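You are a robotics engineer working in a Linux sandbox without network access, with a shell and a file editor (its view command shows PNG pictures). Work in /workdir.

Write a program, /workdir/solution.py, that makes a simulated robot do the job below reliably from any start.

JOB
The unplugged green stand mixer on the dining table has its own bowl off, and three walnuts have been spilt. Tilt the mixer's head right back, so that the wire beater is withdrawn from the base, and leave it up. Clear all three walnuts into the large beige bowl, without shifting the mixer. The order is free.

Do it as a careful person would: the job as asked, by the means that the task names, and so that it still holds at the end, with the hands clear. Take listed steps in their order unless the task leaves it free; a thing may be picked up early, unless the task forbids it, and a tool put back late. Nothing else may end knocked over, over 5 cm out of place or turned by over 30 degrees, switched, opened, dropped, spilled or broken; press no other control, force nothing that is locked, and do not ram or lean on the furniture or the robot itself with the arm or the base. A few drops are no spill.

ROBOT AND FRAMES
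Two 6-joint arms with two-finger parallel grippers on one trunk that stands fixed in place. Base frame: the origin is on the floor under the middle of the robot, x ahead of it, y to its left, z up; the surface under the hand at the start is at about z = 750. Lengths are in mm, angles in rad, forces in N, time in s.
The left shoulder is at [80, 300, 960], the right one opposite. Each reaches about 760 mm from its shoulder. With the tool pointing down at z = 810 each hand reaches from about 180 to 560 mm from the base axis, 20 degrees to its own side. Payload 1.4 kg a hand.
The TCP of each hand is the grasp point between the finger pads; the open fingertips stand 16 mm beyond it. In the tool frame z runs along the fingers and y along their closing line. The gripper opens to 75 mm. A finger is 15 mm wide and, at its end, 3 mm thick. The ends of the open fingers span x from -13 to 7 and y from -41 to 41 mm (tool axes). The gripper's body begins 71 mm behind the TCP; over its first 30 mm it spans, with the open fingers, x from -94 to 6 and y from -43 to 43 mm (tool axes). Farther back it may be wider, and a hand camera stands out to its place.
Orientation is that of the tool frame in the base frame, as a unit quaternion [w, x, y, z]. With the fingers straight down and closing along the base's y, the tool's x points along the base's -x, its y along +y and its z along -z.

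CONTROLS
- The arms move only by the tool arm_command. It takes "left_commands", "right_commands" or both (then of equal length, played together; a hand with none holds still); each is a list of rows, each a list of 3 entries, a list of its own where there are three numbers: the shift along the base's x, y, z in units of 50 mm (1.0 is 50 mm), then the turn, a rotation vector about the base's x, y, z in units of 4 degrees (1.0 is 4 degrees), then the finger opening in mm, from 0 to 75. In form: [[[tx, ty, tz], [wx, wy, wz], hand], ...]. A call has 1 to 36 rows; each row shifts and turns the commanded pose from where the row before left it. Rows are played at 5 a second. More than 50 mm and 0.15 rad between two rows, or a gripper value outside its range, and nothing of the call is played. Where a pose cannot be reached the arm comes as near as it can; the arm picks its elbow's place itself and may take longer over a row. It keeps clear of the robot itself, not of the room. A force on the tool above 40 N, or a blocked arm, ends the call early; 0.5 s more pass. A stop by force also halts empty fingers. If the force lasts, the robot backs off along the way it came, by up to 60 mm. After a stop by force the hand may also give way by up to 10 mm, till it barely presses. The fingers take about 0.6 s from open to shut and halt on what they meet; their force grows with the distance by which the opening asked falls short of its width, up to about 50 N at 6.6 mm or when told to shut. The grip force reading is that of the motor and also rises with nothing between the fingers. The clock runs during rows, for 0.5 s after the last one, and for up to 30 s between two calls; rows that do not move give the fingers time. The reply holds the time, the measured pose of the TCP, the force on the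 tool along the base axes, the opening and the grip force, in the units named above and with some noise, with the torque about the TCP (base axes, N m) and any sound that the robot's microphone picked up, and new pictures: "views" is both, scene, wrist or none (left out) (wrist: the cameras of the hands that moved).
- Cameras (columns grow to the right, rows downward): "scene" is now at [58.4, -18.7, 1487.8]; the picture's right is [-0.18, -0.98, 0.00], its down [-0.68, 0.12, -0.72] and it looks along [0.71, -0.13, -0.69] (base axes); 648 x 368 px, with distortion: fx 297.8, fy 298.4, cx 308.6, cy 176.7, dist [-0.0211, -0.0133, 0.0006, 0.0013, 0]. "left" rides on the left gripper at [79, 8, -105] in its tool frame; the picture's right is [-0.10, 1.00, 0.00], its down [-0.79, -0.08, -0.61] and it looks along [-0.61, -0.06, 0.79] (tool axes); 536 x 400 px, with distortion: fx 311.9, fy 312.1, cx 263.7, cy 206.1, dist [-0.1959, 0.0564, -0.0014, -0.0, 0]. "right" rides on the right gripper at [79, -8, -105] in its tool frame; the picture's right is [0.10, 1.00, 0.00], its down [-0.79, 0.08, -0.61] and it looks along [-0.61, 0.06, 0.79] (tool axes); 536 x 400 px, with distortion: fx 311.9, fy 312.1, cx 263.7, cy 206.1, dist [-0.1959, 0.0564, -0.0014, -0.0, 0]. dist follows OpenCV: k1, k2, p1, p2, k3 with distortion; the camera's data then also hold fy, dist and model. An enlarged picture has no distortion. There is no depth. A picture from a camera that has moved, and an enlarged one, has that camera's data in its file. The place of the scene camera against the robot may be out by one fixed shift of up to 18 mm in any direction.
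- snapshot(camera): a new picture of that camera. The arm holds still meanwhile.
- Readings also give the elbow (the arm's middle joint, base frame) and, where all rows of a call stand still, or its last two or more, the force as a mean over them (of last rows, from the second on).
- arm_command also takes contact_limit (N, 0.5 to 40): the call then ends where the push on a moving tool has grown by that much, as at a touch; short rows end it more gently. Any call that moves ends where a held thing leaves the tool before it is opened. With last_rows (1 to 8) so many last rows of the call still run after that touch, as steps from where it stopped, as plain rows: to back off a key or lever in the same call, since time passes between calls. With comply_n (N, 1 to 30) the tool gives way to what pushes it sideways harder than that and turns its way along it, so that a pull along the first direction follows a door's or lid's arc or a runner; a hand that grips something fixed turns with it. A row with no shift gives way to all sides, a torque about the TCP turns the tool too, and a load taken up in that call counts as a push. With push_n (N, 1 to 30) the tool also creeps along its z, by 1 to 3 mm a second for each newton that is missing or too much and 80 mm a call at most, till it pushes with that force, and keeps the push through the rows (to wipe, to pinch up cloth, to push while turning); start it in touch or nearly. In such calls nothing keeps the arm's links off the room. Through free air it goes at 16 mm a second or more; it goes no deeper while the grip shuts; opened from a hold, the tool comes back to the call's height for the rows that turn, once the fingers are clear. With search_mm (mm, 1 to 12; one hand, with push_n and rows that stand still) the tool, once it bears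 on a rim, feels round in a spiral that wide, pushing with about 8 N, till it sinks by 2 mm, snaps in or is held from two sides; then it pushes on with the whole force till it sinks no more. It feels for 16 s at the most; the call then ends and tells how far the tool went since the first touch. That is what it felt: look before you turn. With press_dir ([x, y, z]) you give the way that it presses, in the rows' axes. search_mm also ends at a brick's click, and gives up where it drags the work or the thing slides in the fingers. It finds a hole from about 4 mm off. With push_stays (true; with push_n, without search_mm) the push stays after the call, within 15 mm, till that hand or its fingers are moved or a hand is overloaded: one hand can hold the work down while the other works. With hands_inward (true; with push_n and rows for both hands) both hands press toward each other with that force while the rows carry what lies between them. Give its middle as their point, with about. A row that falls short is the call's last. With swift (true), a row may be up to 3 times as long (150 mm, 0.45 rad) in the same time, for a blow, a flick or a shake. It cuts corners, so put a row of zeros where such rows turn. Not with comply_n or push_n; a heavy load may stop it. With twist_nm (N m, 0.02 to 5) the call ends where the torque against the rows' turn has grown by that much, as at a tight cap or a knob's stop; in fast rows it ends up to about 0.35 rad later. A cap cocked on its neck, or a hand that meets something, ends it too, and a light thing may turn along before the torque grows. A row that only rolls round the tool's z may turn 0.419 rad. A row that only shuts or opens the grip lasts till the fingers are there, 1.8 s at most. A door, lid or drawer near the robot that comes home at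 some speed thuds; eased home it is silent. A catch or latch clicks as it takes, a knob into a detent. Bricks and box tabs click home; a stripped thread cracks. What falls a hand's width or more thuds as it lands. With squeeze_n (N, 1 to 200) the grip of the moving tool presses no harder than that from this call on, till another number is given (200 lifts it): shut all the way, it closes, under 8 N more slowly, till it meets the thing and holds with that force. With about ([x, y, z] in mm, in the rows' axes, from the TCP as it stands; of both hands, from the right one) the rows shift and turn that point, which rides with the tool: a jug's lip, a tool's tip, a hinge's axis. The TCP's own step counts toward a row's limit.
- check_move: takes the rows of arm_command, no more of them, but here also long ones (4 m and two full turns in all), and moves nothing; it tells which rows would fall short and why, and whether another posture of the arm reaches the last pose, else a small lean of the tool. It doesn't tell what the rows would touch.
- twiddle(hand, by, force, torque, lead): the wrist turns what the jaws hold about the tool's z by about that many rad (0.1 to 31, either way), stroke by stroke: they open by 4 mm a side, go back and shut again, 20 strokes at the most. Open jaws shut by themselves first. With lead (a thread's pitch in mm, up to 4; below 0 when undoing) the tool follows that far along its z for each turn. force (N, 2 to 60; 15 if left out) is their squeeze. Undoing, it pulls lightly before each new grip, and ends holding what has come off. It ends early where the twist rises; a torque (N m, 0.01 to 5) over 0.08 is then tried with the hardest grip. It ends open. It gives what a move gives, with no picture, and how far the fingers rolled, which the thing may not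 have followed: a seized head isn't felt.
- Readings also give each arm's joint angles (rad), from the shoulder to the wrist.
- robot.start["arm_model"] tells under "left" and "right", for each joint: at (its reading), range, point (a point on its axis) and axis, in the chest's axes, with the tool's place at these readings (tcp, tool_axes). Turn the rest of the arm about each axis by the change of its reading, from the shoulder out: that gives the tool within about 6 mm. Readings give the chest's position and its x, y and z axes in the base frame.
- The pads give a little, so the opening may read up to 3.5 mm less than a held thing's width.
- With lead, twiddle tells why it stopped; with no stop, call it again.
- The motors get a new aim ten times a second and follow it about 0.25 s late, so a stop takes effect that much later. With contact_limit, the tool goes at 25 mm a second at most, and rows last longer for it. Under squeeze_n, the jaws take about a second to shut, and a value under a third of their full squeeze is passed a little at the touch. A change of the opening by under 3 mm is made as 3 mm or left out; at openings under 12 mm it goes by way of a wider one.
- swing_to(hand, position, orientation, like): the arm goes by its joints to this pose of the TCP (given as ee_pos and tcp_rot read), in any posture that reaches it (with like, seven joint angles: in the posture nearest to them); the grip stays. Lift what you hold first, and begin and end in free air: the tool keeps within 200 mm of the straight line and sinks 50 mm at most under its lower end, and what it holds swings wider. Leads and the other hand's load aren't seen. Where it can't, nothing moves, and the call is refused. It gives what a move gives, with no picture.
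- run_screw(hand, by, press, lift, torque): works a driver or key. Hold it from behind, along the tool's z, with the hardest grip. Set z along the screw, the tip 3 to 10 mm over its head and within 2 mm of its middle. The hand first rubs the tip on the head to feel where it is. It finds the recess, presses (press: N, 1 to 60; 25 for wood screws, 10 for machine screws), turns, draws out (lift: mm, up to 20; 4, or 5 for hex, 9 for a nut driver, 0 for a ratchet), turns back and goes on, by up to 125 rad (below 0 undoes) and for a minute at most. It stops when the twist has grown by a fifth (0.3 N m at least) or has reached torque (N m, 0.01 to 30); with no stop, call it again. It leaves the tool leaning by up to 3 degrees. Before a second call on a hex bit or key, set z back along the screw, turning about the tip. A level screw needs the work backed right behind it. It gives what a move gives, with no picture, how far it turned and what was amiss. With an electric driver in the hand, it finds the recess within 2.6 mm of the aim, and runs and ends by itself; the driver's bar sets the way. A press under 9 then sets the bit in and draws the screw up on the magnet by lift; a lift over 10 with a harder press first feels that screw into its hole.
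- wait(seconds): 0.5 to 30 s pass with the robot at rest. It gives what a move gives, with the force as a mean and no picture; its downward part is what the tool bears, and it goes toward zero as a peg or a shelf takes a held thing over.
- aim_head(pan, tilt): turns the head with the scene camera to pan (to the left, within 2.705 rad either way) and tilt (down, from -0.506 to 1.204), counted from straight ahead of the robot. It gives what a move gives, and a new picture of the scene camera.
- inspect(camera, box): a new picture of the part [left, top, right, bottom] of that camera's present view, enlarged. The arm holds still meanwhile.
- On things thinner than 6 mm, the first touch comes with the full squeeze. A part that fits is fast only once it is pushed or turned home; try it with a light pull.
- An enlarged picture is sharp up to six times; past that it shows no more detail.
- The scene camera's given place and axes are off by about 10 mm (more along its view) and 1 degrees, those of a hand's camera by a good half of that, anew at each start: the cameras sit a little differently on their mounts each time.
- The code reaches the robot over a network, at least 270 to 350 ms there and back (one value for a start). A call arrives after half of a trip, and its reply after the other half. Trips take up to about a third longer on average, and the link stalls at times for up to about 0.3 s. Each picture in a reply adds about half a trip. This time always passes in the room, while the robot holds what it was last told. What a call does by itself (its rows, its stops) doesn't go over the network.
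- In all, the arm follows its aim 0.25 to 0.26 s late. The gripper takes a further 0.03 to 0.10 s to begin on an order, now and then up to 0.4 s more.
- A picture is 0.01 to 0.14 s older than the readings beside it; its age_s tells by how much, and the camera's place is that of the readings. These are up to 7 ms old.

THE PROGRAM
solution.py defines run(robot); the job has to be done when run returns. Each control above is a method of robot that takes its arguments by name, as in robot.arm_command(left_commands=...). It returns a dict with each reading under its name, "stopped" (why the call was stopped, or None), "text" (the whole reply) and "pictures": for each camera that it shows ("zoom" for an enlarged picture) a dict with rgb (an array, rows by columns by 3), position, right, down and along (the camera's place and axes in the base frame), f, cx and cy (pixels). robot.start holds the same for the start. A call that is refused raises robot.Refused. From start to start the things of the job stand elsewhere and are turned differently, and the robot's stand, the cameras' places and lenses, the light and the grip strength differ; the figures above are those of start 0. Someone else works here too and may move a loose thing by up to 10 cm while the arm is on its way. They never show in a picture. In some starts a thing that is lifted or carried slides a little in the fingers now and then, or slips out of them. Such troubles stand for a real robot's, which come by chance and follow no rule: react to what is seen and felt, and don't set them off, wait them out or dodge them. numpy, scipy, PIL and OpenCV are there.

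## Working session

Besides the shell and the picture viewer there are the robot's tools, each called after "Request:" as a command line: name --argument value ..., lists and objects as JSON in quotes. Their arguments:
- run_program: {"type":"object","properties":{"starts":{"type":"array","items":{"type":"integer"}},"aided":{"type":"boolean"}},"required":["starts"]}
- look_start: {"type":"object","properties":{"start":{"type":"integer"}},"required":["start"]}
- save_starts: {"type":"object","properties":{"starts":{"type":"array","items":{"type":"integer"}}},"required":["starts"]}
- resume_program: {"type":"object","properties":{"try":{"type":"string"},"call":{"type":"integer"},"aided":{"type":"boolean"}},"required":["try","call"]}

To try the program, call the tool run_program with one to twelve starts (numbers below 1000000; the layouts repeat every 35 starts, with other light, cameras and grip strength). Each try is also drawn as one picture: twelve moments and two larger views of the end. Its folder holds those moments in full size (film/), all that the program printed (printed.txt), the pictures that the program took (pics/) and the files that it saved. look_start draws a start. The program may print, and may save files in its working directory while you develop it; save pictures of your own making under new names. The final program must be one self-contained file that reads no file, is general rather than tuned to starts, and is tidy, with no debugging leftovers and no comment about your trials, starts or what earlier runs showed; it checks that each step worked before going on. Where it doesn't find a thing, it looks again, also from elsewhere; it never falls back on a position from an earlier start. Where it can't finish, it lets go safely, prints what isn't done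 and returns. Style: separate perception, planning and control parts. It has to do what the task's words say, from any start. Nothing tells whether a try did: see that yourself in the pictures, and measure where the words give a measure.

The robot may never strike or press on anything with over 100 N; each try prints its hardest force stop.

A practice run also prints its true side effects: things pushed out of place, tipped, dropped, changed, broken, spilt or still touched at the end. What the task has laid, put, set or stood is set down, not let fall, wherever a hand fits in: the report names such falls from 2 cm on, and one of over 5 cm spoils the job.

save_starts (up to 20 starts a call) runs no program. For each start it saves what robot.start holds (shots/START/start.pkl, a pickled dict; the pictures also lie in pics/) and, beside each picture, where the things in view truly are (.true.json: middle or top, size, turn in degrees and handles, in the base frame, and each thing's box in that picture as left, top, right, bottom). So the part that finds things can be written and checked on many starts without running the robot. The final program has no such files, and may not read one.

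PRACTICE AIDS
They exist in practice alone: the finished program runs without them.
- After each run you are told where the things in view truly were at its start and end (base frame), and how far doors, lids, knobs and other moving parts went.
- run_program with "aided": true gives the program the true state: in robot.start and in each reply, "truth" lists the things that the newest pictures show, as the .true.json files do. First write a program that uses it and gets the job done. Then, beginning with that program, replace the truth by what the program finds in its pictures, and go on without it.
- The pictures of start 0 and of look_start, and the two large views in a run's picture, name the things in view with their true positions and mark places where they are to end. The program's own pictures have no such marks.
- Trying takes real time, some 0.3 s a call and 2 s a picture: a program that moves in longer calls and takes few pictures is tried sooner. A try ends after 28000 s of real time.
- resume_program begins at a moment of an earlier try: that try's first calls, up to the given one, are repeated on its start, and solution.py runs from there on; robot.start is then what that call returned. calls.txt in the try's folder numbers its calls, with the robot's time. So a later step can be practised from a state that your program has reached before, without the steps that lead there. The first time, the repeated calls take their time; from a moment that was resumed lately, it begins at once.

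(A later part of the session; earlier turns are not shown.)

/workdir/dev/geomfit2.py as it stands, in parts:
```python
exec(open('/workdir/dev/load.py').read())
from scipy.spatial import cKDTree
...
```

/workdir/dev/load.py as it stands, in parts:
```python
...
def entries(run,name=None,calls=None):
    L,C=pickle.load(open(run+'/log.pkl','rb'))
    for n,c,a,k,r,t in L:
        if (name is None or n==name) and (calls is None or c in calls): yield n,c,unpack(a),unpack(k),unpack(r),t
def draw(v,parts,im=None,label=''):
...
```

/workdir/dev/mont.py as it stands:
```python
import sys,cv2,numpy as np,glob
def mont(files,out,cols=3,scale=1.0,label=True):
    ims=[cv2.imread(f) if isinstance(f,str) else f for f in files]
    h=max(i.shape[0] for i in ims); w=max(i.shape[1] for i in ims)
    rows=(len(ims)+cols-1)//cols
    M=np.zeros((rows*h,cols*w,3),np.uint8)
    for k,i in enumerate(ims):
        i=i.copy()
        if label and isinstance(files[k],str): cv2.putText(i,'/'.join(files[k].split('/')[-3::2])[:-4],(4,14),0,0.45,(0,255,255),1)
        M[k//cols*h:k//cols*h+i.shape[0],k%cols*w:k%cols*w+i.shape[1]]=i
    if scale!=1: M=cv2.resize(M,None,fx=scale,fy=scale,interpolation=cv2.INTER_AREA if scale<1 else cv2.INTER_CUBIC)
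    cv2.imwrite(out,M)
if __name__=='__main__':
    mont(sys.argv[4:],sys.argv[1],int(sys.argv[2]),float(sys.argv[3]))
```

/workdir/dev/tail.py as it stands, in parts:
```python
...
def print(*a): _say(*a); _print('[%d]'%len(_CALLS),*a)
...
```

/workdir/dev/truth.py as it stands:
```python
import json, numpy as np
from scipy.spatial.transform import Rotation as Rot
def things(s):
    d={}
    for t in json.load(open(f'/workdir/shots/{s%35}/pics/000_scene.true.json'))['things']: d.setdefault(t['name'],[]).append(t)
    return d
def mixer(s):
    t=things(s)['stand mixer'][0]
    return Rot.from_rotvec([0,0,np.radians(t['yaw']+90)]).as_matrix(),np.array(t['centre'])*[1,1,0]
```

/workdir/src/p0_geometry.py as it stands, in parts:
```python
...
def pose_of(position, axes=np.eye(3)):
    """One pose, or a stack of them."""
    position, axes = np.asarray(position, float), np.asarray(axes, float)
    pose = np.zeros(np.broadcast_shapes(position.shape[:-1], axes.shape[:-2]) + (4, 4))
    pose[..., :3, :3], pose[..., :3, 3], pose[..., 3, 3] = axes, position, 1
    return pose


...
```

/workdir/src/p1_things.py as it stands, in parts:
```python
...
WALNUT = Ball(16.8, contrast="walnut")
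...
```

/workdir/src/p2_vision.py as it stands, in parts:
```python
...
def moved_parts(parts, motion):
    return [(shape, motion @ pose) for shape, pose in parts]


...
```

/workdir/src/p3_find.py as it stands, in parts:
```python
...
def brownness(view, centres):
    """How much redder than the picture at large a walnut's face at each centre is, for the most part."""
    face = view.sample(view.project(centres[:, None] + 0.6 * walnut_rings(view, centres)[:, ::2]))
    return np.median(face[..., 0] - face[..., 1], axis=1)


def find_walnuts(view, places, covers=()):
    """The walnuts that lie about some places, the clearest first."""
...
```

```bash
cd /workdir; cat runs/010_start0/log.txt | cut -c1-230
```

```text
mounts [(array([-0.5,  1.7, -1.3]), 0.98), (array([ 7.2,  5.1, -4.8]), 0.84)]
  [5] fit_mixer [ 730.4 -161.     0. ] yaw -0.3 tilt -0.4 sup 0.88 [('r head', -0.0)]
  [5] find_bowl [584.5 153.4  -0.4] tw [-0.  0.] sup 0.96 err [10. -9. -0.]
  [6] find_bowl [583.9 152.2  -0.4] tw [-0.  0.] sup 0.99 err [  9. -10.  -0.]
  [6] find_walnuts  (3)
  [7] find_walnuts [ 618. -160.  805.] e[  8. -10.  -1.] [ 598. -231.  800.] e[  8. -11.  -0.] [599. -91. 800.] e[  9. -11.  -0.] (3)
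  plan_lift right [ 90.    0.5   3.3 -14.3] 0 3 merit -0.5
  [9] align* shift [ 0.  10.5 -1.8] turn [1.3 1.9 0.3] sup 0.83
  [11] align* shift [ 0.1 -1.1 -1.5] turn [ 0.2 -0.2 -0.4] sup 0.80
  [16] align* shift [-0.4  1.  -0.1] turn [-0.1  0.1 -0. ] sup 0.76
   [20] right open 0 width 10.9 force 30.0 tcp [ 559.3 -148.1 1033.4]
   [22] from -0.4 push 6.7 rad 0.9 w 10.9
   [23] from -0.0 push 10.3 rad 1.3 w 10.9
   [24] from 0.2 push 10.2 rad 4.6 w 10.9
   [25] from 0.6 push 12.9 rad 4.5 w 10.9
   [26] from 0.9 push 14.1 rad 3.0 w 10.9
   [27] from 2.6 push 11.1 rad -5.1 w 10.9
   [28] from 7.5 push 10.9 rad -2.2 w 10.9
   [29] from 11.0 push 10.2 rad -0.8 w 10.9
   [30] from 13.6 push 10.5 rad 1.1 w 10.9
   [31] from 15.8 push 11.8 rad 3.2 w 10.9
   [32] from 17.4 push 10.9 rad 2.2 w 10.9
   [33] from 18.7 push 10.8 rad 4.0 w 10.9
   [34] from 19.9 push 12.2 rad 2.9 w 10.9
   [35] from 21.0 push 11.9 rad 2.7 w 10.9
   [36] from 22.2 push 11.5 rad 2.2 w 10.9
   [37] from 23.5 push 12.7 rad 2.5 w 10.9
   [38] from 24.6 push 10.9 rad 1.9 w 10.9
   [39] from 26.1 push 12.5 rad 2.1 w 10.9
   [40] from 27.6 push 13.0 rad 2.3 w 10.9
   [41] from 29.1 push 12.6 rad 1.8 w 10.9
   [42] from 30.4 push 13.5 rad 1.8 w 10.9
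   [43] from 31.7 push 12.4 rad 2.4 w 10.9
   [44] from 32.9 push 13.3 rad 1.6 w 10.9
   [45] from 34.3 push 12.9 rad 0.2 w 10.9
   [46] from 35.7 push 14.0 rad 1.7 w 10.9
   [47] from 37.2 push 13.1 rad 1.4 w 10.9
   [48] from 38.5 push 14.8 rad 1.3 w 10.9
   [49] from 39.9 push 14.9 rad 1.8 w 10.9
   [50] from 41.4 push 12.3 rad 0.6 w 10.9
   [51] from 42.8 push 15.4 rad 1.6 w 10.9
   [52] from 44.2 push 12.9 rad 0.3 w 10.9
   [53] from 45.6 push 12.8 rad 0.7 w 10.9
   [54] from 47.2 push 11.9 rad -0.8 w 10.9
   [55] from 47.6 push 13.2 rad 0.2 w 10.9
   [56] from 48.1 push 10.2 rad -0.7 w 10.9
   [57] from 48.7 push 11.3 rad -0.4 w 10.9
   [58] from 49.3 push 10.8 rad -0.5 w 10.9
   [59] from 49.7 push 11.8 rad -0.2 w 10.9
   [60] from 50.1 push 18.6 rad 0.5 w 10.9
   [61] from 50.5 push 3.1 rad -0.5 w 10.9
   right hand out of reach, approached as far as the arm can: row 1 (row 1: the arm can't take that pose from this posture; short by 0.0 mm and 0.052 rad
   [62] right open 26 width 25.7 force 0.0 tcp [ 712.6 -149.6 1244.4]
  [66] fit_mixer [ 729.9 -150.1    0. ] yaw -0.1 tilt 49.7 sup 0.86 [('r head', 50.0)]
  [66] find_bowl [585.  164.5  -0.6] tw [-0.  0.] sup 0.99 err [10.  3. -1.]
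  [67] find_bowl [583.8 162.7  -0.6] tw [-0.  0.] sup 0.96 err [ 9.  1. -1.]
  [67] find_walnuts  (3)
  [68] find_walnuts [ 618. -150.  805.] e[ 8.  0. -1.] [ 598. -220.  800.] e[ 8. -0. -0.] [598. -80. 800.] e[ 8. -0. -0.] (3)
  plan_drop_off left [565.7 172.9 779.8] [-23.  21.   0.] merit -4.2 (1s)
  plan_clearing left [598.4 -80.3 799.6] [-35.  54.   0.] merit -2.5 (3s)
  [70] find_walnuts* [588. -89. 807.] e[-2. -9.  7.] (3)
  [75] find_walnuts* [589. -87. 805.] e[-1. -7.  5.] (3)
  [80] find_walnuts* [590. -83. 806.] e[ 0. -3.  6.] (3)
   [84] left open 0 width 32.8 force 14.4 tcp [584.1 -77.8 807.9]
  plan_drop_off left [563.6 172.1 782.2] [-22.  19.   2.] merit -4.5 (1s)
  [88] find_bowl* [575.  165.4   2.5] tw [-2.8  0.3] sup 1.00 err [-0.  3.  3.]
  [88] find_walnuts*  (3)
  plan_drop_off left [555.3 175.6 785.2] [-22.  19.   2.] merit -4.5 (1s)
   [92] left open 46 width 46.0 force 0.1 tcp [553.4 177.1 790.3]
  [96] fit_mixer [ 729.8 -150.1    0. ] yaw -0.1 tilt 49.7 sup 0.85 [('r head', 49.9)]
  [96] find_bowl [585.4 164.6  -0.6] tw [-0.  0.] sup 1.00 err [10.  3. -1.]
  [97] find_bowl [584.1 162.7  -0.8] tw [-0.  0.] sup 0.95 err [ 9.  1. -1.]
  [97] find_walnuts [551. 186. 774.] e[ 7. -1.  1.] (3)
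  [98] find_walnuts [ 618. -150.  805.] e[ 8.  0. -1.] [ 598. -220.  800.] e[ 8. -0. -0.] (3)
  plan_drop_off left [580.1 141.5 779.6] [  8.  23. -17.] merit -6.4 (1s)
  plan_clearing right [ 598.1 -220.4  799.6] [ 8. 37.  0.] merit -1.1 (4s)
  plan_clearing right [597.9 -74.9 799.5] [ 9. 34.  0.] merit -3.6 (4s)
  [100] find_walnuts* [ 591. -220.  795.] e[ 1.  0. -5.] (3)
  [105] find_walnuts* [ 594. -219.  794.] e[ 4.  1. -6.] (3)
  [108] find_walnuts* [ 595. -218.  794.] e[ 5.  2. -6.] (3)
   [109] right open 0 width 32.8 force 15.2 tcp [ 591.3 -218.7  798.3]
   [118] right open 46 width 45.6 force 0.0 tcp [592.8 -75.5 800.5]
  [122] fit_mixer [ 729.8 -150.1    0. ] yaw -0.1 tilt 49.7 sup 0.85 [('r head', 49.9)]
  [122] find_bowl [585.4 164.5  -0.6] tw [-0.  0.] sup 1.00 err [10.  3. -1.]
  [123] find_bowl [584.1 162.8  -0.8] tw [-0.  0.] sup 0.95 err [ 9.  1. -1.]
  [123] find_walnuts [551. 186. 774.] e[ 7. -1.  1.] (3)
  [124] find_walnuts [ 618. -150.  805.] e[ 8. -0. -1.] [598. -74. 800.] e[ 9. -0. -0.] [561. -49. 765.] e[-28.  25. -35.] (3)
  plan_drop_off left [580.  141.5 779.7] [  8.  23. -17.] merit -6.4 (1s)
  plan_clearing left [561.1 -49.4 764.5] [-31.  40.  -0.] merit -1.4 (3s)
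  [126] find_walnuts*  (3)
Setback: the hand's camera does not find the walnut where it was.
  [129] fit_mixer [ 729.8 -150.2    0. ] yaw -0.1 tilt 49.7 sup 0.86 [('r head', 49.9)]
  [129] find_bowl [585.4 164.5  -0.6] tw [-0.  0.] sup 1.00 err [10.  3. -1.]
  [130] find_bowl [584.  162.8  -0.7] tw [-0.  0.] sup 0.95 err [ 9.  1. -1.]
  [130] find_walnuts [551. 186. 774.] e[ 7. -1.  1.] (3)
  [131] find_walnuts [ 618. -150.  805.] e[ 8.  0. -1.] [598. -74. 800.] e[ 9. -0. -0.] (3)
  plan_drop_off left [580.  141.5 779.7] [  8.  23. -17.] merit -6.4 (1s)
  plan_clearing left [597.9 -74.1 799.6] [-45.  53.  -0.] merit -3.1 (3s)
  [133] find_walnuts* [588. -79. 806.] e[-1. -5.  6.] (3)
  [138] find_walnuts* [589. -81. 806.] e[-0. -7.  6.] (3)
  [143] find_walnuts* [589. -81. 805.] e[ 0. -7.  5.] (3)
   [148] left open 0 width 32.8 force 14.8 tcp [585.8 -77.1 808. ]
  plan_drop_off left [570.5 136.9 782.7] [  1.  25. -22.] merit -7.0 (1s)
  [152] find_bowl* [576.  164.8   2.4] tw [-3.8 -0. ] sup 1.00 err [1. 3. 2.]
  [152] find_walnuts* [542. 186. 777.] e[-2. -1.  4.] (3)
  plan_drop_off left [569.9 140.  786.4] [  1.  25. -22.] merit -6.7 (1s)
   [155] left open 46 width 45.6 force 0.0 tcp [566.5 139.6 789.1]
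  [159] fit_mixer [ 729.7 -150.1    0. ] yaw -0.1 tilt 49.7 sup 0.85 [('r head', 49.9)]
  [159] find_bowl [585.6 164.6  -0.6] tw [-0.  0.] sup 0.99 err [11.  3. -1.]
  [160] find_bowl [584.3 162.8  -0.9] tw [-0.  0.] sup 0.96 err [ 9.  1. -1.]
  [160] find_walnuts [551. 186. 774.] e[ 7. -1.  1.] [566. 133. 771.] e[ 9. -1.  0.] (3)
  [161] find_walnuts [ 618. -150.  805.] e[ 8.  0. -1.] (3)
  plan_drop_off left [605.  180.1 783.1] [-37.  19.  55.] merit -7.9 (1s)
  plan_drop_off right [569.3 126.6 811.4] [36. 45. -7.] merit -23.9 (0s)
  plan_clearing right [ 618.1 -150.   805. ] [15. 54.  0.] merit -2.6 (3s)
  plan_clearing right [597.9 -74.9 799.5] [23. 46. -0.] merit -4.9 (3s)
  [163] find_walnuts* [ 611. -150.  800.] e[ 1.  0. -6.] (3)
  [165] find_walnuts* [ 622. -145.  799.] e[12.  5. -7.] (3)
  [169] find_walnuts* [ 618. -146.  801.] e[ 8.  4. -5.] (3)
   [172] right open 0 width 32.8 force 15.2 tcp [ 611.  -147.1  801.3]
   [178] right open 46 width 46.0 force 0.2 tcp [594.4 -71.6 798.9]
  [182] fit_mixer [ 729.8 -150.1    0. ] yaw -0.1 tilt 49.7 sup 0.85 [('r head', 49.9)]
  [182] find_bowl [585.6 164.6  -0.6] tw [-0.  0.] sup 0.99 err [11.  3. -1.]
  [183] find_bowl [584.3 162.8  -0.8] tw [-0.  0.] sup 0.95 err [ 9.  1. -1.]
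  [183] find_walnuts [551. 186. 774.] e[ 7. -1.  1.] [566. 133. 771.] e[ 9. -1.  0.] (3)
  [184] find_walnuts [598. -74. 800.] e[ 8. -1. -0.] [561. -49. 765.] e[-29.  24. -35.] (3)
  plan_drop_off left [605.6 187.3 782.6] [-18.  19.  77.] merit -8.1 (1s)
  plan_drop_off right [569.3 126.6 811.4] [36. 45. -7.] merit -23.9 (0s)
  plan_clearing left [598.3 -73.9 799.6] [-44.  53.   0.] merit -3.1 (3s)
  [186] find_walnuts* [589. -79. 806.] e[-1. -6.  6.] (3)
  [189] find_walnuts* [588. -80. 806.] e[-2. -7.  6.] (3)
  [194] find_walnuts* [588. -79. 806.] e[-2. -6.  6.] (3)
   [199] left open 0 width 32.8 force 14.9 tcp [582.9 -75.6 808.1]
  plan_drop_off left [605.7 178.9 782.8] [-43.  22.  43.] merit -8.6 (1s)
  [203] find_bowl* [579.7 165.5  -0.5] tw [-3.3  1.1] sup 0.97 err [ 5.  3. -0.]
  [203] find_walnuts* [546. 192. 774.] e[2. 5. 1.] [552. 155. 766.] e[-5. 21. -5.] (3)
  plan_drop_off left [599.3 177.9 783.5] [-43.  22.  43.] merit -8.0 (2s)
   [209] left open 46 width 45.6 force 0.0 tcp [597.7 180.9 786.8]
  [213] fit_mixer [ 729.8 -150.1    0. ] yaw -0.1 tilt 49.6 sup 0.85 [('r head', 49.9)]
  [213] find_bowl [585.6 164.7  -0.6] tw [-0.  0.] sup 0.99 err [11.  3. -1.]
  [214] find_bowl [584.3 162.8  -0.9] tw [-0.  0.] sup 0.95 err [ 9.  1. -1.]
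  [214] find_walnuts [550. 186. 774.] e[ 6. -1.  1.] [609. 190. 771.] e[ 9. -1.  0.] [566. 133. 771.] e[ 9. -1.  0.] (3)
  [215] find_walnuts  (3)
Done: the head is right back and the walnuts are in the bowl.
time 433.6 cpu 59
```

View /workdir/runs/010_start0/film.png

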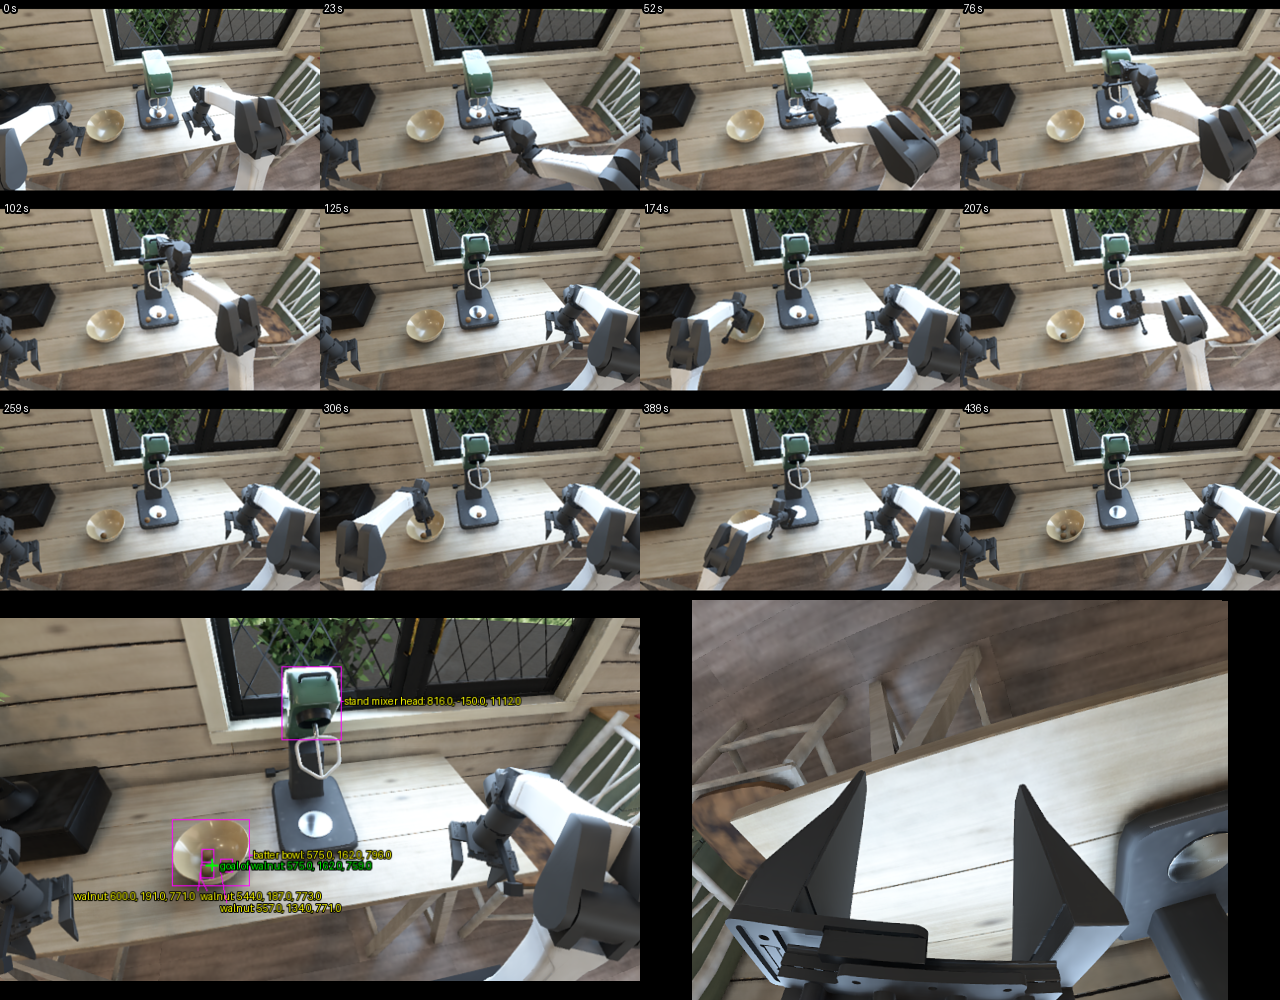

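```bash
cd /workdir; cat dev/load.py; grep -v "from .* push" runs/010_start1/log.txt | cut -c1-200 | sed -n 1,200p | grep -v "fit_mixer\|find_bowl "
```

```text
import sys,glob,pickle,time; sys.path.insert(0,'/workdir/dev')
for f in sorted(glob.glob('/workdir/src/p[0-9]*.py')): exec(compile(open(f).read(),f,'exec'))
import truth
from mont import mont
np.set_printoptions(suppress=True,linewidth=200,precision=1)
def true_scene(s,tilt=0.):
    M,C=truth.mixer(s); T=truth.things(s); sc=Scene(pose_of(C,M),tilt,vec(*T['batter bowl'][0]['centre'][:2],0))
    return replace(sc,walnuts=tuple(sc.resting(apply(sc.mixer,[(-130,70,0),(-110,0,0),(-130,-70,0)]))))
def zyz(R):
    a=Rotation.from_matrix(R).as_euler('ZYZ',degrees=True); return np.round([a[0],180-a[1],a[2]])
def unpack(x):
    if isinstance(x,tuple) and x and isinstance(x[0],str):
        if x[0]=='View':
            v=View(dict(rgb=cv2.imdecode(x[1],1),right=x[2][:3,0],down=x[2][:3,1],along=x[2][:3,2],position=x[2][:3,3],f=x[4][0],fy=x[4][1],cx=x[5][0],cy=x[5][1],dist=x[6])); v.pose=x[3]; return v
        if x[0]=='View2':
            v=globals()[x[7]](dict(rgb=cv2.imdecode(x[1],1),right=x[2][:3,0],down=x[2][:3,1],along=x[2][:3,2],position=x[2][:3,3],f=x[4][0],fy=x[4][1],cx=x[5][0],cy=x[5][1],dist=x[6]),covers=unpack(x[8]),pivot=x[9]); v.pose=x[3]; return v
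        if x[0]=='Screen': return Screen(x[1],x[2])
        if x[0]=='Scene': return Scene(*x[1:])
        if x[0]=='Name': return globals()[x[1]]
        if x[0]=='Block': return Block(x[1])
    if isinstance(x,list): return [unpack(v) for v in x]
    if isinstance(x,dict): return {k:unpack(v) for k,v in x.items()}
    if isinstance(x,np.ndarray) and x.dtype==np.float32: return x.astype(float)
    return x
def entries(run,name=None,calls=None):
    L,C=pickle.load(open(run+'/log.pkl','rb'))
    for n,c,a,k,r,t in L:
        if (name is None or n==name) and (calls is None or c in calls): yield n,c,unpack(a),unpack(k),unpack(r),t
def draw(v,parts,im=None,label=''):
    im=v.rgb[:,:,::-1].copy() if im is None else im
    if parts:
        o=Outline(v,parts)
        if len(o.part):
            off,cl=o.edges(3)
            for p,f,c in zip(o.pixels,off,cl): cv2.circle(im,tuple(int(a) for a in p*4),4,(0,255,0) if c>.04 and abs(f)<1.8 else (0,0,255),-1,shift=2)
    if label: cv2.putText(im,label,(4,14),0,.5,(0,255,255),1)
    return im
mounts [(array([ 1.4, -2.3,  2.1]), 1.0), (array([ 3.8, -3.6, -0.8]), 0.94)]
  [5] find_walnuts  (3)
  [6] find_walnuts [ 546. -175.  800.] e[ 6. -5. -0.] [ 567. -105.  805.] e[ 7. -5. -1.] [548. -35. 800.] e[ 8. -5. -0.] (3)
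  plan_lift right [ 90.    0.1   5.  -11.9] 0 3 merit -0.4
  [8] align* shift [-7.3  5.9  6. ] turn [-0.3  0.6  2.4] sup 0.85
  [13] align* shift [ 0.1 -0.1 -0.3] turn [-0.2 -0.3  0.2] sup 0.83
  [16] align* shift [ 0.5 -1.5  0.1] turn [-0.1 -0.2 -0.2] sup 0.79
   [18] right open 0 width 10.9 force 27.1 tcp [ 502.6  -96.9 1041.3]
   [54] right open 26 width 25.8 force 0.0 tcp [ 652.5  -99.8 1252.3]
  [59] find_walnuts  (3)
  [60] find_walnuts [ 539. -171.  800.] e[-1. -1. -0.] [ 560. -101.  805.] e[ 0. -1. -1.] [541. -31. 800.] e[ 1. -1. -0.] (3)
  plan_drop_off left [540.5 192.9 779. ] [-17.  14.  -2.] merit -3.9 (1s)
  plan_clearing left [541.4 -31.  799.6] [-34.  36.  -0.] merit -1.0 (4s)
  [62] find_walnuts* [543. -37. 804.] e[ 3. -7.  4.] (3)
  [67] find_walnuts* [542. -36. 804.] e[ 2. -6.  4.] (3)
  [72] find_walnuts* [542. -37. 804.] e[ 2. -7.  4.] (3)
   [73] left open 0 width 33.0 force 16.7 tcp [538.9 -35.  807.5]
  plan_drop_off left [541.3 192.9 779.7] [-13.  13.   1.] merit -4.2 (1s)
  [77] find_bowl* [552.6 191.1   1.8] tw [ 0.5 -0.5] sup 1.00 err [1. 0. 2.]
  [77] find_walnuts*  (3)
  plan_drop_off left [533.9 197.6 783.6] [-13.  13.   1.] merit -4.1 (1s)
   [83] left open 46 width 46.1 force 0.0 tcp [529.5 198.1 787.8]
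  [88] find_walnuts [537. 200. 771.] e[ 7. -1. -2.] (3)
  [89] find_walnuts [ 539. -171.  800.] e[-1. -1. -0.] [ 560. -101.  805.] e[ 0. -1. -1.] (3)
  plan_drop_off left [566.6 176.9 778.7] [-20.  16.  40.] merit -7.5 (1s)
  plan_clearing left [ 560.1 -100.9  804.9] [-40.  53.   0.] merit -2.5 (3s)
  [91] find_walnuts* [ 565. -110.  812.] e[  5. -10.   6.] (3)
  [96] find_walnuts* [ 565. -111.  812.] e[  5. -11.   6.] (3)
  [100] find_walnuts* [ 563. -111.  812.] e[  3. -11.   6.] [ 583. -100.  822.] e[23. -0. 16.] (3)
   [104] left open 0 width 32.8 force 16.4 tcp [ 557.7 -107.9  813.9]
  plan_drop_off left [577.3 191.3 780.2] [-12.  15.  35.] merit -8.0 (1s)
  [108] find_bowl* [553.6 193.    2.1] tw [ 0.2 -0.5] sup 1.00 err [2. 2. 2.]
  [108] find_walnuts* [534. 201. 770.] e[ 4.  0. -3.] (3)
  plan_drop_off left [566.3 182.3 782.4] [-12.  15.  35.] merit -7.2 (1s)
   [111] left open 46 width 45.7 force 0.0 tcp [563.3 186.8 786.4]
  [116] find_walnuts [528. 202. 771.] e[ 7. -1.  0.] [585. 177. 771.] e[ 7. -2. -1.] (3)
  [117] find_walnuts [ 539. -171.  800.] e[-1. -1. -0.] [505.  -1. 765.] e[-35. 169. -35.] (3)
  plan_drop_off left [581.6 213.  788.2] [-18.  20.  56.] merit -7.4 (1s)
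  plan_clearing left [504.5  -1.4 764.5] [-25.  25.   0.] merit -0.2 (4s)
  [119] find_walnuts*  (3)
Setback: the hand's camera does not find the walnut where it was.
  [123] find_walnuts [528. 201. 771.] e[ 7. -2.  0.] [585. 177. 771.] e[ 7. -2. -1.] (3)
  [124] find_walnuts [ 539. -171.  800.] e[-1. -1. -0.] (3)
  plan_drop_off left [580.4 213.7 786.8] [-43.  23.  43.] merit -7.4 (1s)
  plan_clearing left [ 538.6 -170.8  799.5] [-44.  55.   0.] merit -3.1 (2s)
  [126] find_walnuts* [ 545. -182.  808.] e[  5. -12.   8.] (3)
  [129] find_walnuts* [ 544. -183.  808.] e[  4. -13.   8.] (3)
  [131] find_walnuts* [ 543. -181.  809.] e[  3. -11.   9.] (3)
   [134] left open 0 width 32.6 force 14.9 tcp [ 538.1 -177.8  809.9]
  plan_drop_off left [579.9 213.2 787. ] [-20.  21.  60.] merit -7.7 (1s)
  [138] find_bowl* [554.8 191.8   1.7] tw [ 0.9 -0.5] sup 1.00 err [3. 1. 2.]
  [138] find_walnuts* [525. 201. 769.] e[ 4. -2. -2.] [581. 179. 772.] e[ 3. -0.  0.] (3)
  plan_drop_off left [576.8 212.6 790.9] [-20.  21.  60.] merit -7.4 (1s)
   [142] left open 46 width 45.6 force 0.1 tcp [573.7 216.7 793.6]
  [147] find_walnuts [579. 224. 773.] e[ 7. -3. -0.] [528. 202. 771.] e[ 7. -1.  0.] [584. 177. 771.] e[ 6. -2. -1.] (3)
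  [148] find_walnuts  (3)
Done: the head is right back and the walnuts are in the bowl.
time 317.1 cpu 52
```

```bash
cd /workdir; cat > dev/showwal.py <<'E'
exec(open('/workdir/dev/load.py').read())
# usage: out run:call,call ...
ims=[]
for spec in sys.argv[2:]:
    run,calls=spec.split(':'); calls=list(map(int,calls.split(',')))
    for n,c,a,k,r,t in entries('/workdir/runs/'+run,'find_walnuts',calls):
        v=a[0]; now=find_walnuts(*a,**k); im=v.rgb[:,:,::-1].copy()
        for w in now: im=draw(v,[(WALNUT,pose_of(w))],im)
        cv2.putText(im,f'{run}:{c}',(4,14),0,.5,(0,255,255),1)
        print(run,c,[ (w.round(0).tolist(), round(float(brownness(v,w[None])[0]),3)) for w in now])
        ims.append(im)
H=max(i.shape[0] for i in ims); W=max(i.shape[1] for i in ims)
ims=[np.pad(i,((0,H-i.shape[0]),(0,W-i.shape[1]),(0,0))) for i in ims]
cols=2 if len(ims)<5 else 3
while len(ims)%cols: ims.append(ims[0]*0)
cv2.imwrite(sys.argv[1],np.vstack([np.hstack(ims[i:i+cols]) for i in range(0,len(ims),cols)]))
E
python3 dev/showwal.py /tmp/m.png 010_start0:124,203 010_start1:100,117
```

```text
010_start0 124 [([618.0, -150.0, 805.0], 0.179), ([598.0, -74.0, 800.0], 0.195), ([561.0, -49.0, 765.0], 0.063)]
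010_start0 203 [([546.0, 192.0, 774.0], 0.128), ([552.0, 155.0, 766.0], 0.089)]
010_start1 100 [([563.0, -111.0, 812.0], 0.225)]
010_start1 117 [([539.0, -171.0, 800.0], 0.185), ([505.0, -1.0, 765.0], 0.065)]
```

View /tmp/m.png

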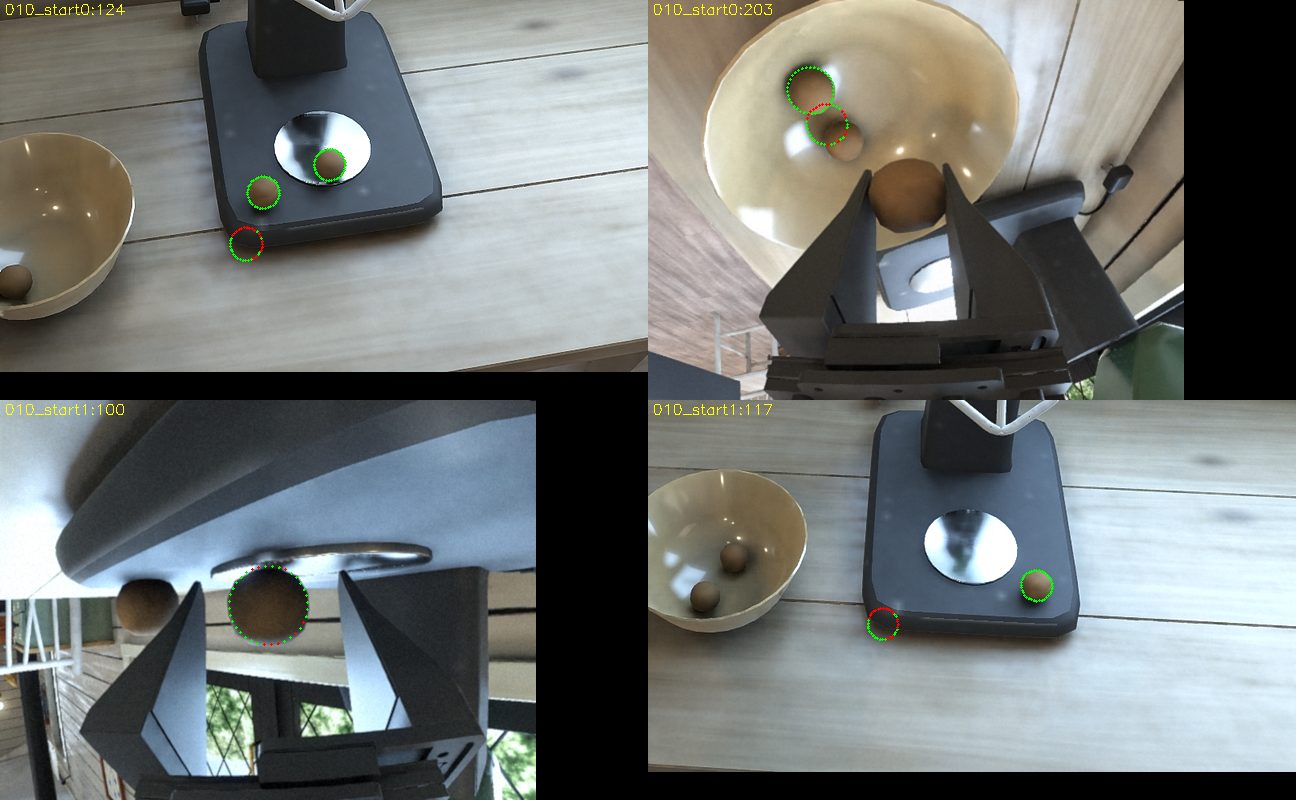

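```bash
cd /workdir; for s in 0 1 2 6; do grep "width 1[01]" runs/010_start$s/log.txt; ls runs/010_start$s/pics | grep zoom | grep png | head -6 | tr '\n' ' '; echo; done; grep -v "from .* push" runs/010_start6/log.txt | cut -c1-200 | grep -v "find_bowl "; grep "from .* push" runs/010_start6/log.txt | tail -12
```

```text
   [20] right open 0 width 10.9 force 30.0 tcp [ 559.3 -148.1 1033.4]
006_zoom.png 007_zoom.png 009_zoom.png 027_zoom.png 085_zoom.png 086_zoom.png 
   [18] right open 0 width 10.9 force 27.1 tcp [ 502.6  -96.9 1041.3]
005_zoom.png 006_zoom.png 008_zoom.png 025_zoom.png 076_zoom.png 077_zoom.png 
   [15] right open 0 width 11.1 force 27.3 tcp [ 513.2   -0.9 1032.2]
005_zoom.png 006_zoom.png 008_zoom.png 021_zoom.png 077_zoom.png 078_zoom.png 
   [16] right open 0 width 11.1 force 27.4 tcp [ 611.5 -107.1 1027.7]
005_zoom.png 006_zoom.png 008_zoom.png 022_zoom.png 087_zoom.png 088_zoom.png 
mounts [(array([-3.1, -3.2,  8.7]), 0.98), (array([ 7.4, -0.4, -9.2]), 0.93)]
  [4] fit_mixer [719.   15.5   0. ] yaw 43.9 tilt -0.1 sup 0.82 [('r head', -0.0)]
  [5] find_walnuts  (3)
  [6] find_walnuts [ 673. -125.  800.] e[-6.  2. -0.] [575. -25. 800.] e[-5.  3. -0.] [638. -61. 805.] e[-5.  3. -1.] (3)
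  plan_lift right [-90.    1.6   0.1 -19.9] 2 3 merit -6.0
  [8] align* shift [ 15.7  -4.9 -11. ] turn [0.8 3.5 4.1] sup 0.84
  [11] align* shift [-2.  -0.  -0.5] turn [-0.1 -0.4 -0.4] sup 0.78
  [14] align* shift [0.2 0.4 0.2] turn [0.  0.1 0. ] sup 0.76
   [16] right open 0 width 11.1 force 27.4 tcp [ 611.5 -107.1 1027.7]
   [64] right open 26 width 26.1 force 0.0 tcp [ 724.7   -1.5 1235.7]
  [68] fit_mixer [733.6  10.2   0. ] yaw 43.9 tilt 49.4 sup 0.80 [('r head', 49.4)]
  [69] find_walnuts  (3)
  [70] find_walnuts [ 687. -131.  800.] e[ 8. -4. -0.] [590. -30. 800.] e[10. -2. -0.] [653. -67. 805.] e[ 9. -3. -1.] (3)
  plan_drop_off left [399.5 130.8 781.7] [-26.   8.  -2.] merit -3.2 (1s)
  plan_drop_off right [397.3 110.  780.7] [44. 22.  1.] merit -4.5 (1s)
  plan_clearing right [589.8 -30.2 799.5] [26. 37.  0.] merit -1.0 (4s)
  [72] find_walnuts* [575. -29. 795.] e[-5. -1. -5.] (3)
  [77] find_walnuts* [581. -31. 793.] e[ 1. -3. -7.] (3)
  [82] find_walnuts* [585. -33. 792.] e[ 5. -5. -8.] (3)
   [87] right open 0 width 32.9 force 14.1 tcp [583.9 -37.3 797.2]
  plan_drop_off right [398.1 109.5 780.5] [51. 25. -0.] merit -5.1 (1s)
  [91] find_bowl* [398.  118.2  -3.9] tw [1.4 4.5] sup 1.00 err [-1. -5. -4.]
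  [91] find_walnuts*  (3)
  plan_drop_off right [387.3 102.8 778.1] [51. 25. -0.] merit -4.5 (1s)
   [94] right open 46 width 45.9 force 0.1 tcp [385.2 101.3 782.3]
  [98] fit_mixer [733.6  10.2   0. ] yaw 43.9 tilt 49.4 sup 0.79 [('r head', 49.5)]
  [99] find_walnuts [393. 104. 773.] e[12.  1.  2.] (3)
  [100] find_walnuts [ 687. -131.  800.] e[ 8. -4. -0.] [653. -67. 805.] e[ 9. -3. -1.] (3)
  plan_drop_off left [417.6 134.8 782.1] [-118.    8.    1.] merit -4.1 (1s)
  plan_drop_off right [397.9 154.8 785.4] [28. 30. 32.] merit -8.2 (1s)
  plan_clearing right [ 687.1 -131.1  799.5] [19. 51. -0.] merit -2.4 (6s)
  [102] find_walnuts* [ 683. -124.  791.] e[ 4.  3. -9.] (3)
  [107] find_walnuts* [ 688. -126.  791.] e[ 9.  1. -9.] (3)
  [112] find_walnuts* [ 687. -129.  792.] e[ 8. -2. -8.] (3)
   [117] right open 0 width 32.5 force 16.4 tcp [ 679.5 -130.2  795.1]
  plan_drop_off right [405.3 154.8 784.9] [19. 30. 29.] merit -9.0 (1s)
  [121] find_bowl* [400.6 115.5  -4.2] tw [1.6 4.4] sup 0.96 err [ 2. -7. -4.]
  [121] find_walnuts* [389.  95. 763.] e[ 8. -8. -8.] (3)
  plan_drop_off right [394.8 143.5 779.8] [19. 30. 29.] merit -8.5 (1s)
   [124] right open 46 width 45.5 force 0.1 tcp [390.8 144.  784.1]
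  [128] fit_mixer [733.6  10.2   0. ] yaw 43.9 tilt 49.5 sup 0.80 [('r head', 49.5)]
  [129] find_walnuts [393. 104. 773.] e[12.  1.  2.] [400. 152. 773.] e[13.  2.  0.] (3)
  [130] find_walnuts [653. -67. 805.] e[ 9. -3. -1.] (3)
  plan_drop_off left [439.1 126.2 780.4] [-4. 14. 24.] merit -5.8 (1s)
  plan_drop_off right [447.7 118.5 784.8] [ 52.  22. -81.] merit -9.0 (1s)
  plan_clearing right [653.  -66.5 805. ] [21. 54.  0.] merit -2.6 (4s)
  [132] find_walnuts* [646. -61. 796.] e[  2.   3. -10.] (3)
  [134] find_walnuts* [654. -62. 796.] e[ 10.   2. -10.] (3)
  [139] find_walnuts* [652. -69. 798.] e[ 8. -5. -8.] (3)
   [143] right open 0 width 32.6 force 16.9 tcp [645.7 -70.9 799.5]
  plan_drop_off right [448.  119.8 784.6] [ 49.  21. -84.] merit -9.6 (1s)
  [147] find_bowl* [397.7 114.2  -6.4] tw [1.2 3.6] sup 0.97 err [-1. -9. -6.]
  [147] find_walnuts* [381.  95. 765.] e[ 0. -8. -6.] (3)
  plan_drop_off right [435.6 112.1 778.6] [ 49.  21. -84.] merit -8.7 (1s)
   [150] right open 46 width 45.6 force 0.0 tcp [435.4 110.2 785.1]
  [154] fit_mixer [733.6  10.2   0. ] yaw 43.9 tilt 49.6 sup 0.79 [('r head', 49.6)]
  [155] find_walnuts [393. 104. 773.] e[12.  1.  2.] [400. 152. 773.] e[13.  2.  0.] [432. 136. 773.] e[12.  1.  1.] (3)
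  [156] find_walnuts  (3)
Done: the head is right back and the walnuts are in the bowl.
time 320.3 cpu 44
   [52] from 48.1 push 10.8 rad 1.9 w 11.3
   [53] from 48.6 push 12.3 rad 2.4 w 11.3
   [54] from 49.0 push 12.6 rad 2.9 w 11.2
   [55] from 49.4 push 9.0 rad 2.3 w 11.2
   [56] from 50.0 push 8.9 rad 2.4 w 11.2
   [57] from 50.5 push 11.0 rad 3.7 w 11.1
   [58] from 51.0 push 8.1 rad 2.7 w 11.1
   [59] from 51.0 push 8.6 rad 3.2 w 11.1
   [60] from 51.1 push 7.2 rad 2.6 w 11.2
   [61] from 51.1 push 6.5 rad 2.2 w 11.1
   [62] from 51.1 push 5.0 rad 1.4 w 11.2
   [63] from 51.2 push -5.0 rad -1.2 w 11.1
```

```bash
cd /workdir; python3 dev/mont.py /tmp/m.png 2 1 runs/010_start0/pics/027_zoom.png runs/010_start1/pics/025_zoom.png runs/010_start2/pics/021_zoom.png runs/010_start6/pics/022_zoom.png; cat > dev/showalign.py <<'E'
exec(open('/workdir/dev/load.py').read())
ims=[]
for run in sys.argv[2:]:
    for n,c,a,k,r,t in entries('/workdir/runs/'+run,'align'):
        v=a[0]; m,s=r
        ims.append(draw(v,moved_parts(a[1],m),label=f'{run}:{c} {s:.2f}'))
cols=3
while len(ims)%cols: ims.append(ims[0]*0)
cv2.imwrite(sys.argv[1],np.vstack([np.hstack(ims[i:i+cols]) for i in range(0,len(ims),cols)]))
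E
python3 dev/showalign.py /tmp/m2.png 010_start0 010_start1 010_start6
```

```text
(no output)
```

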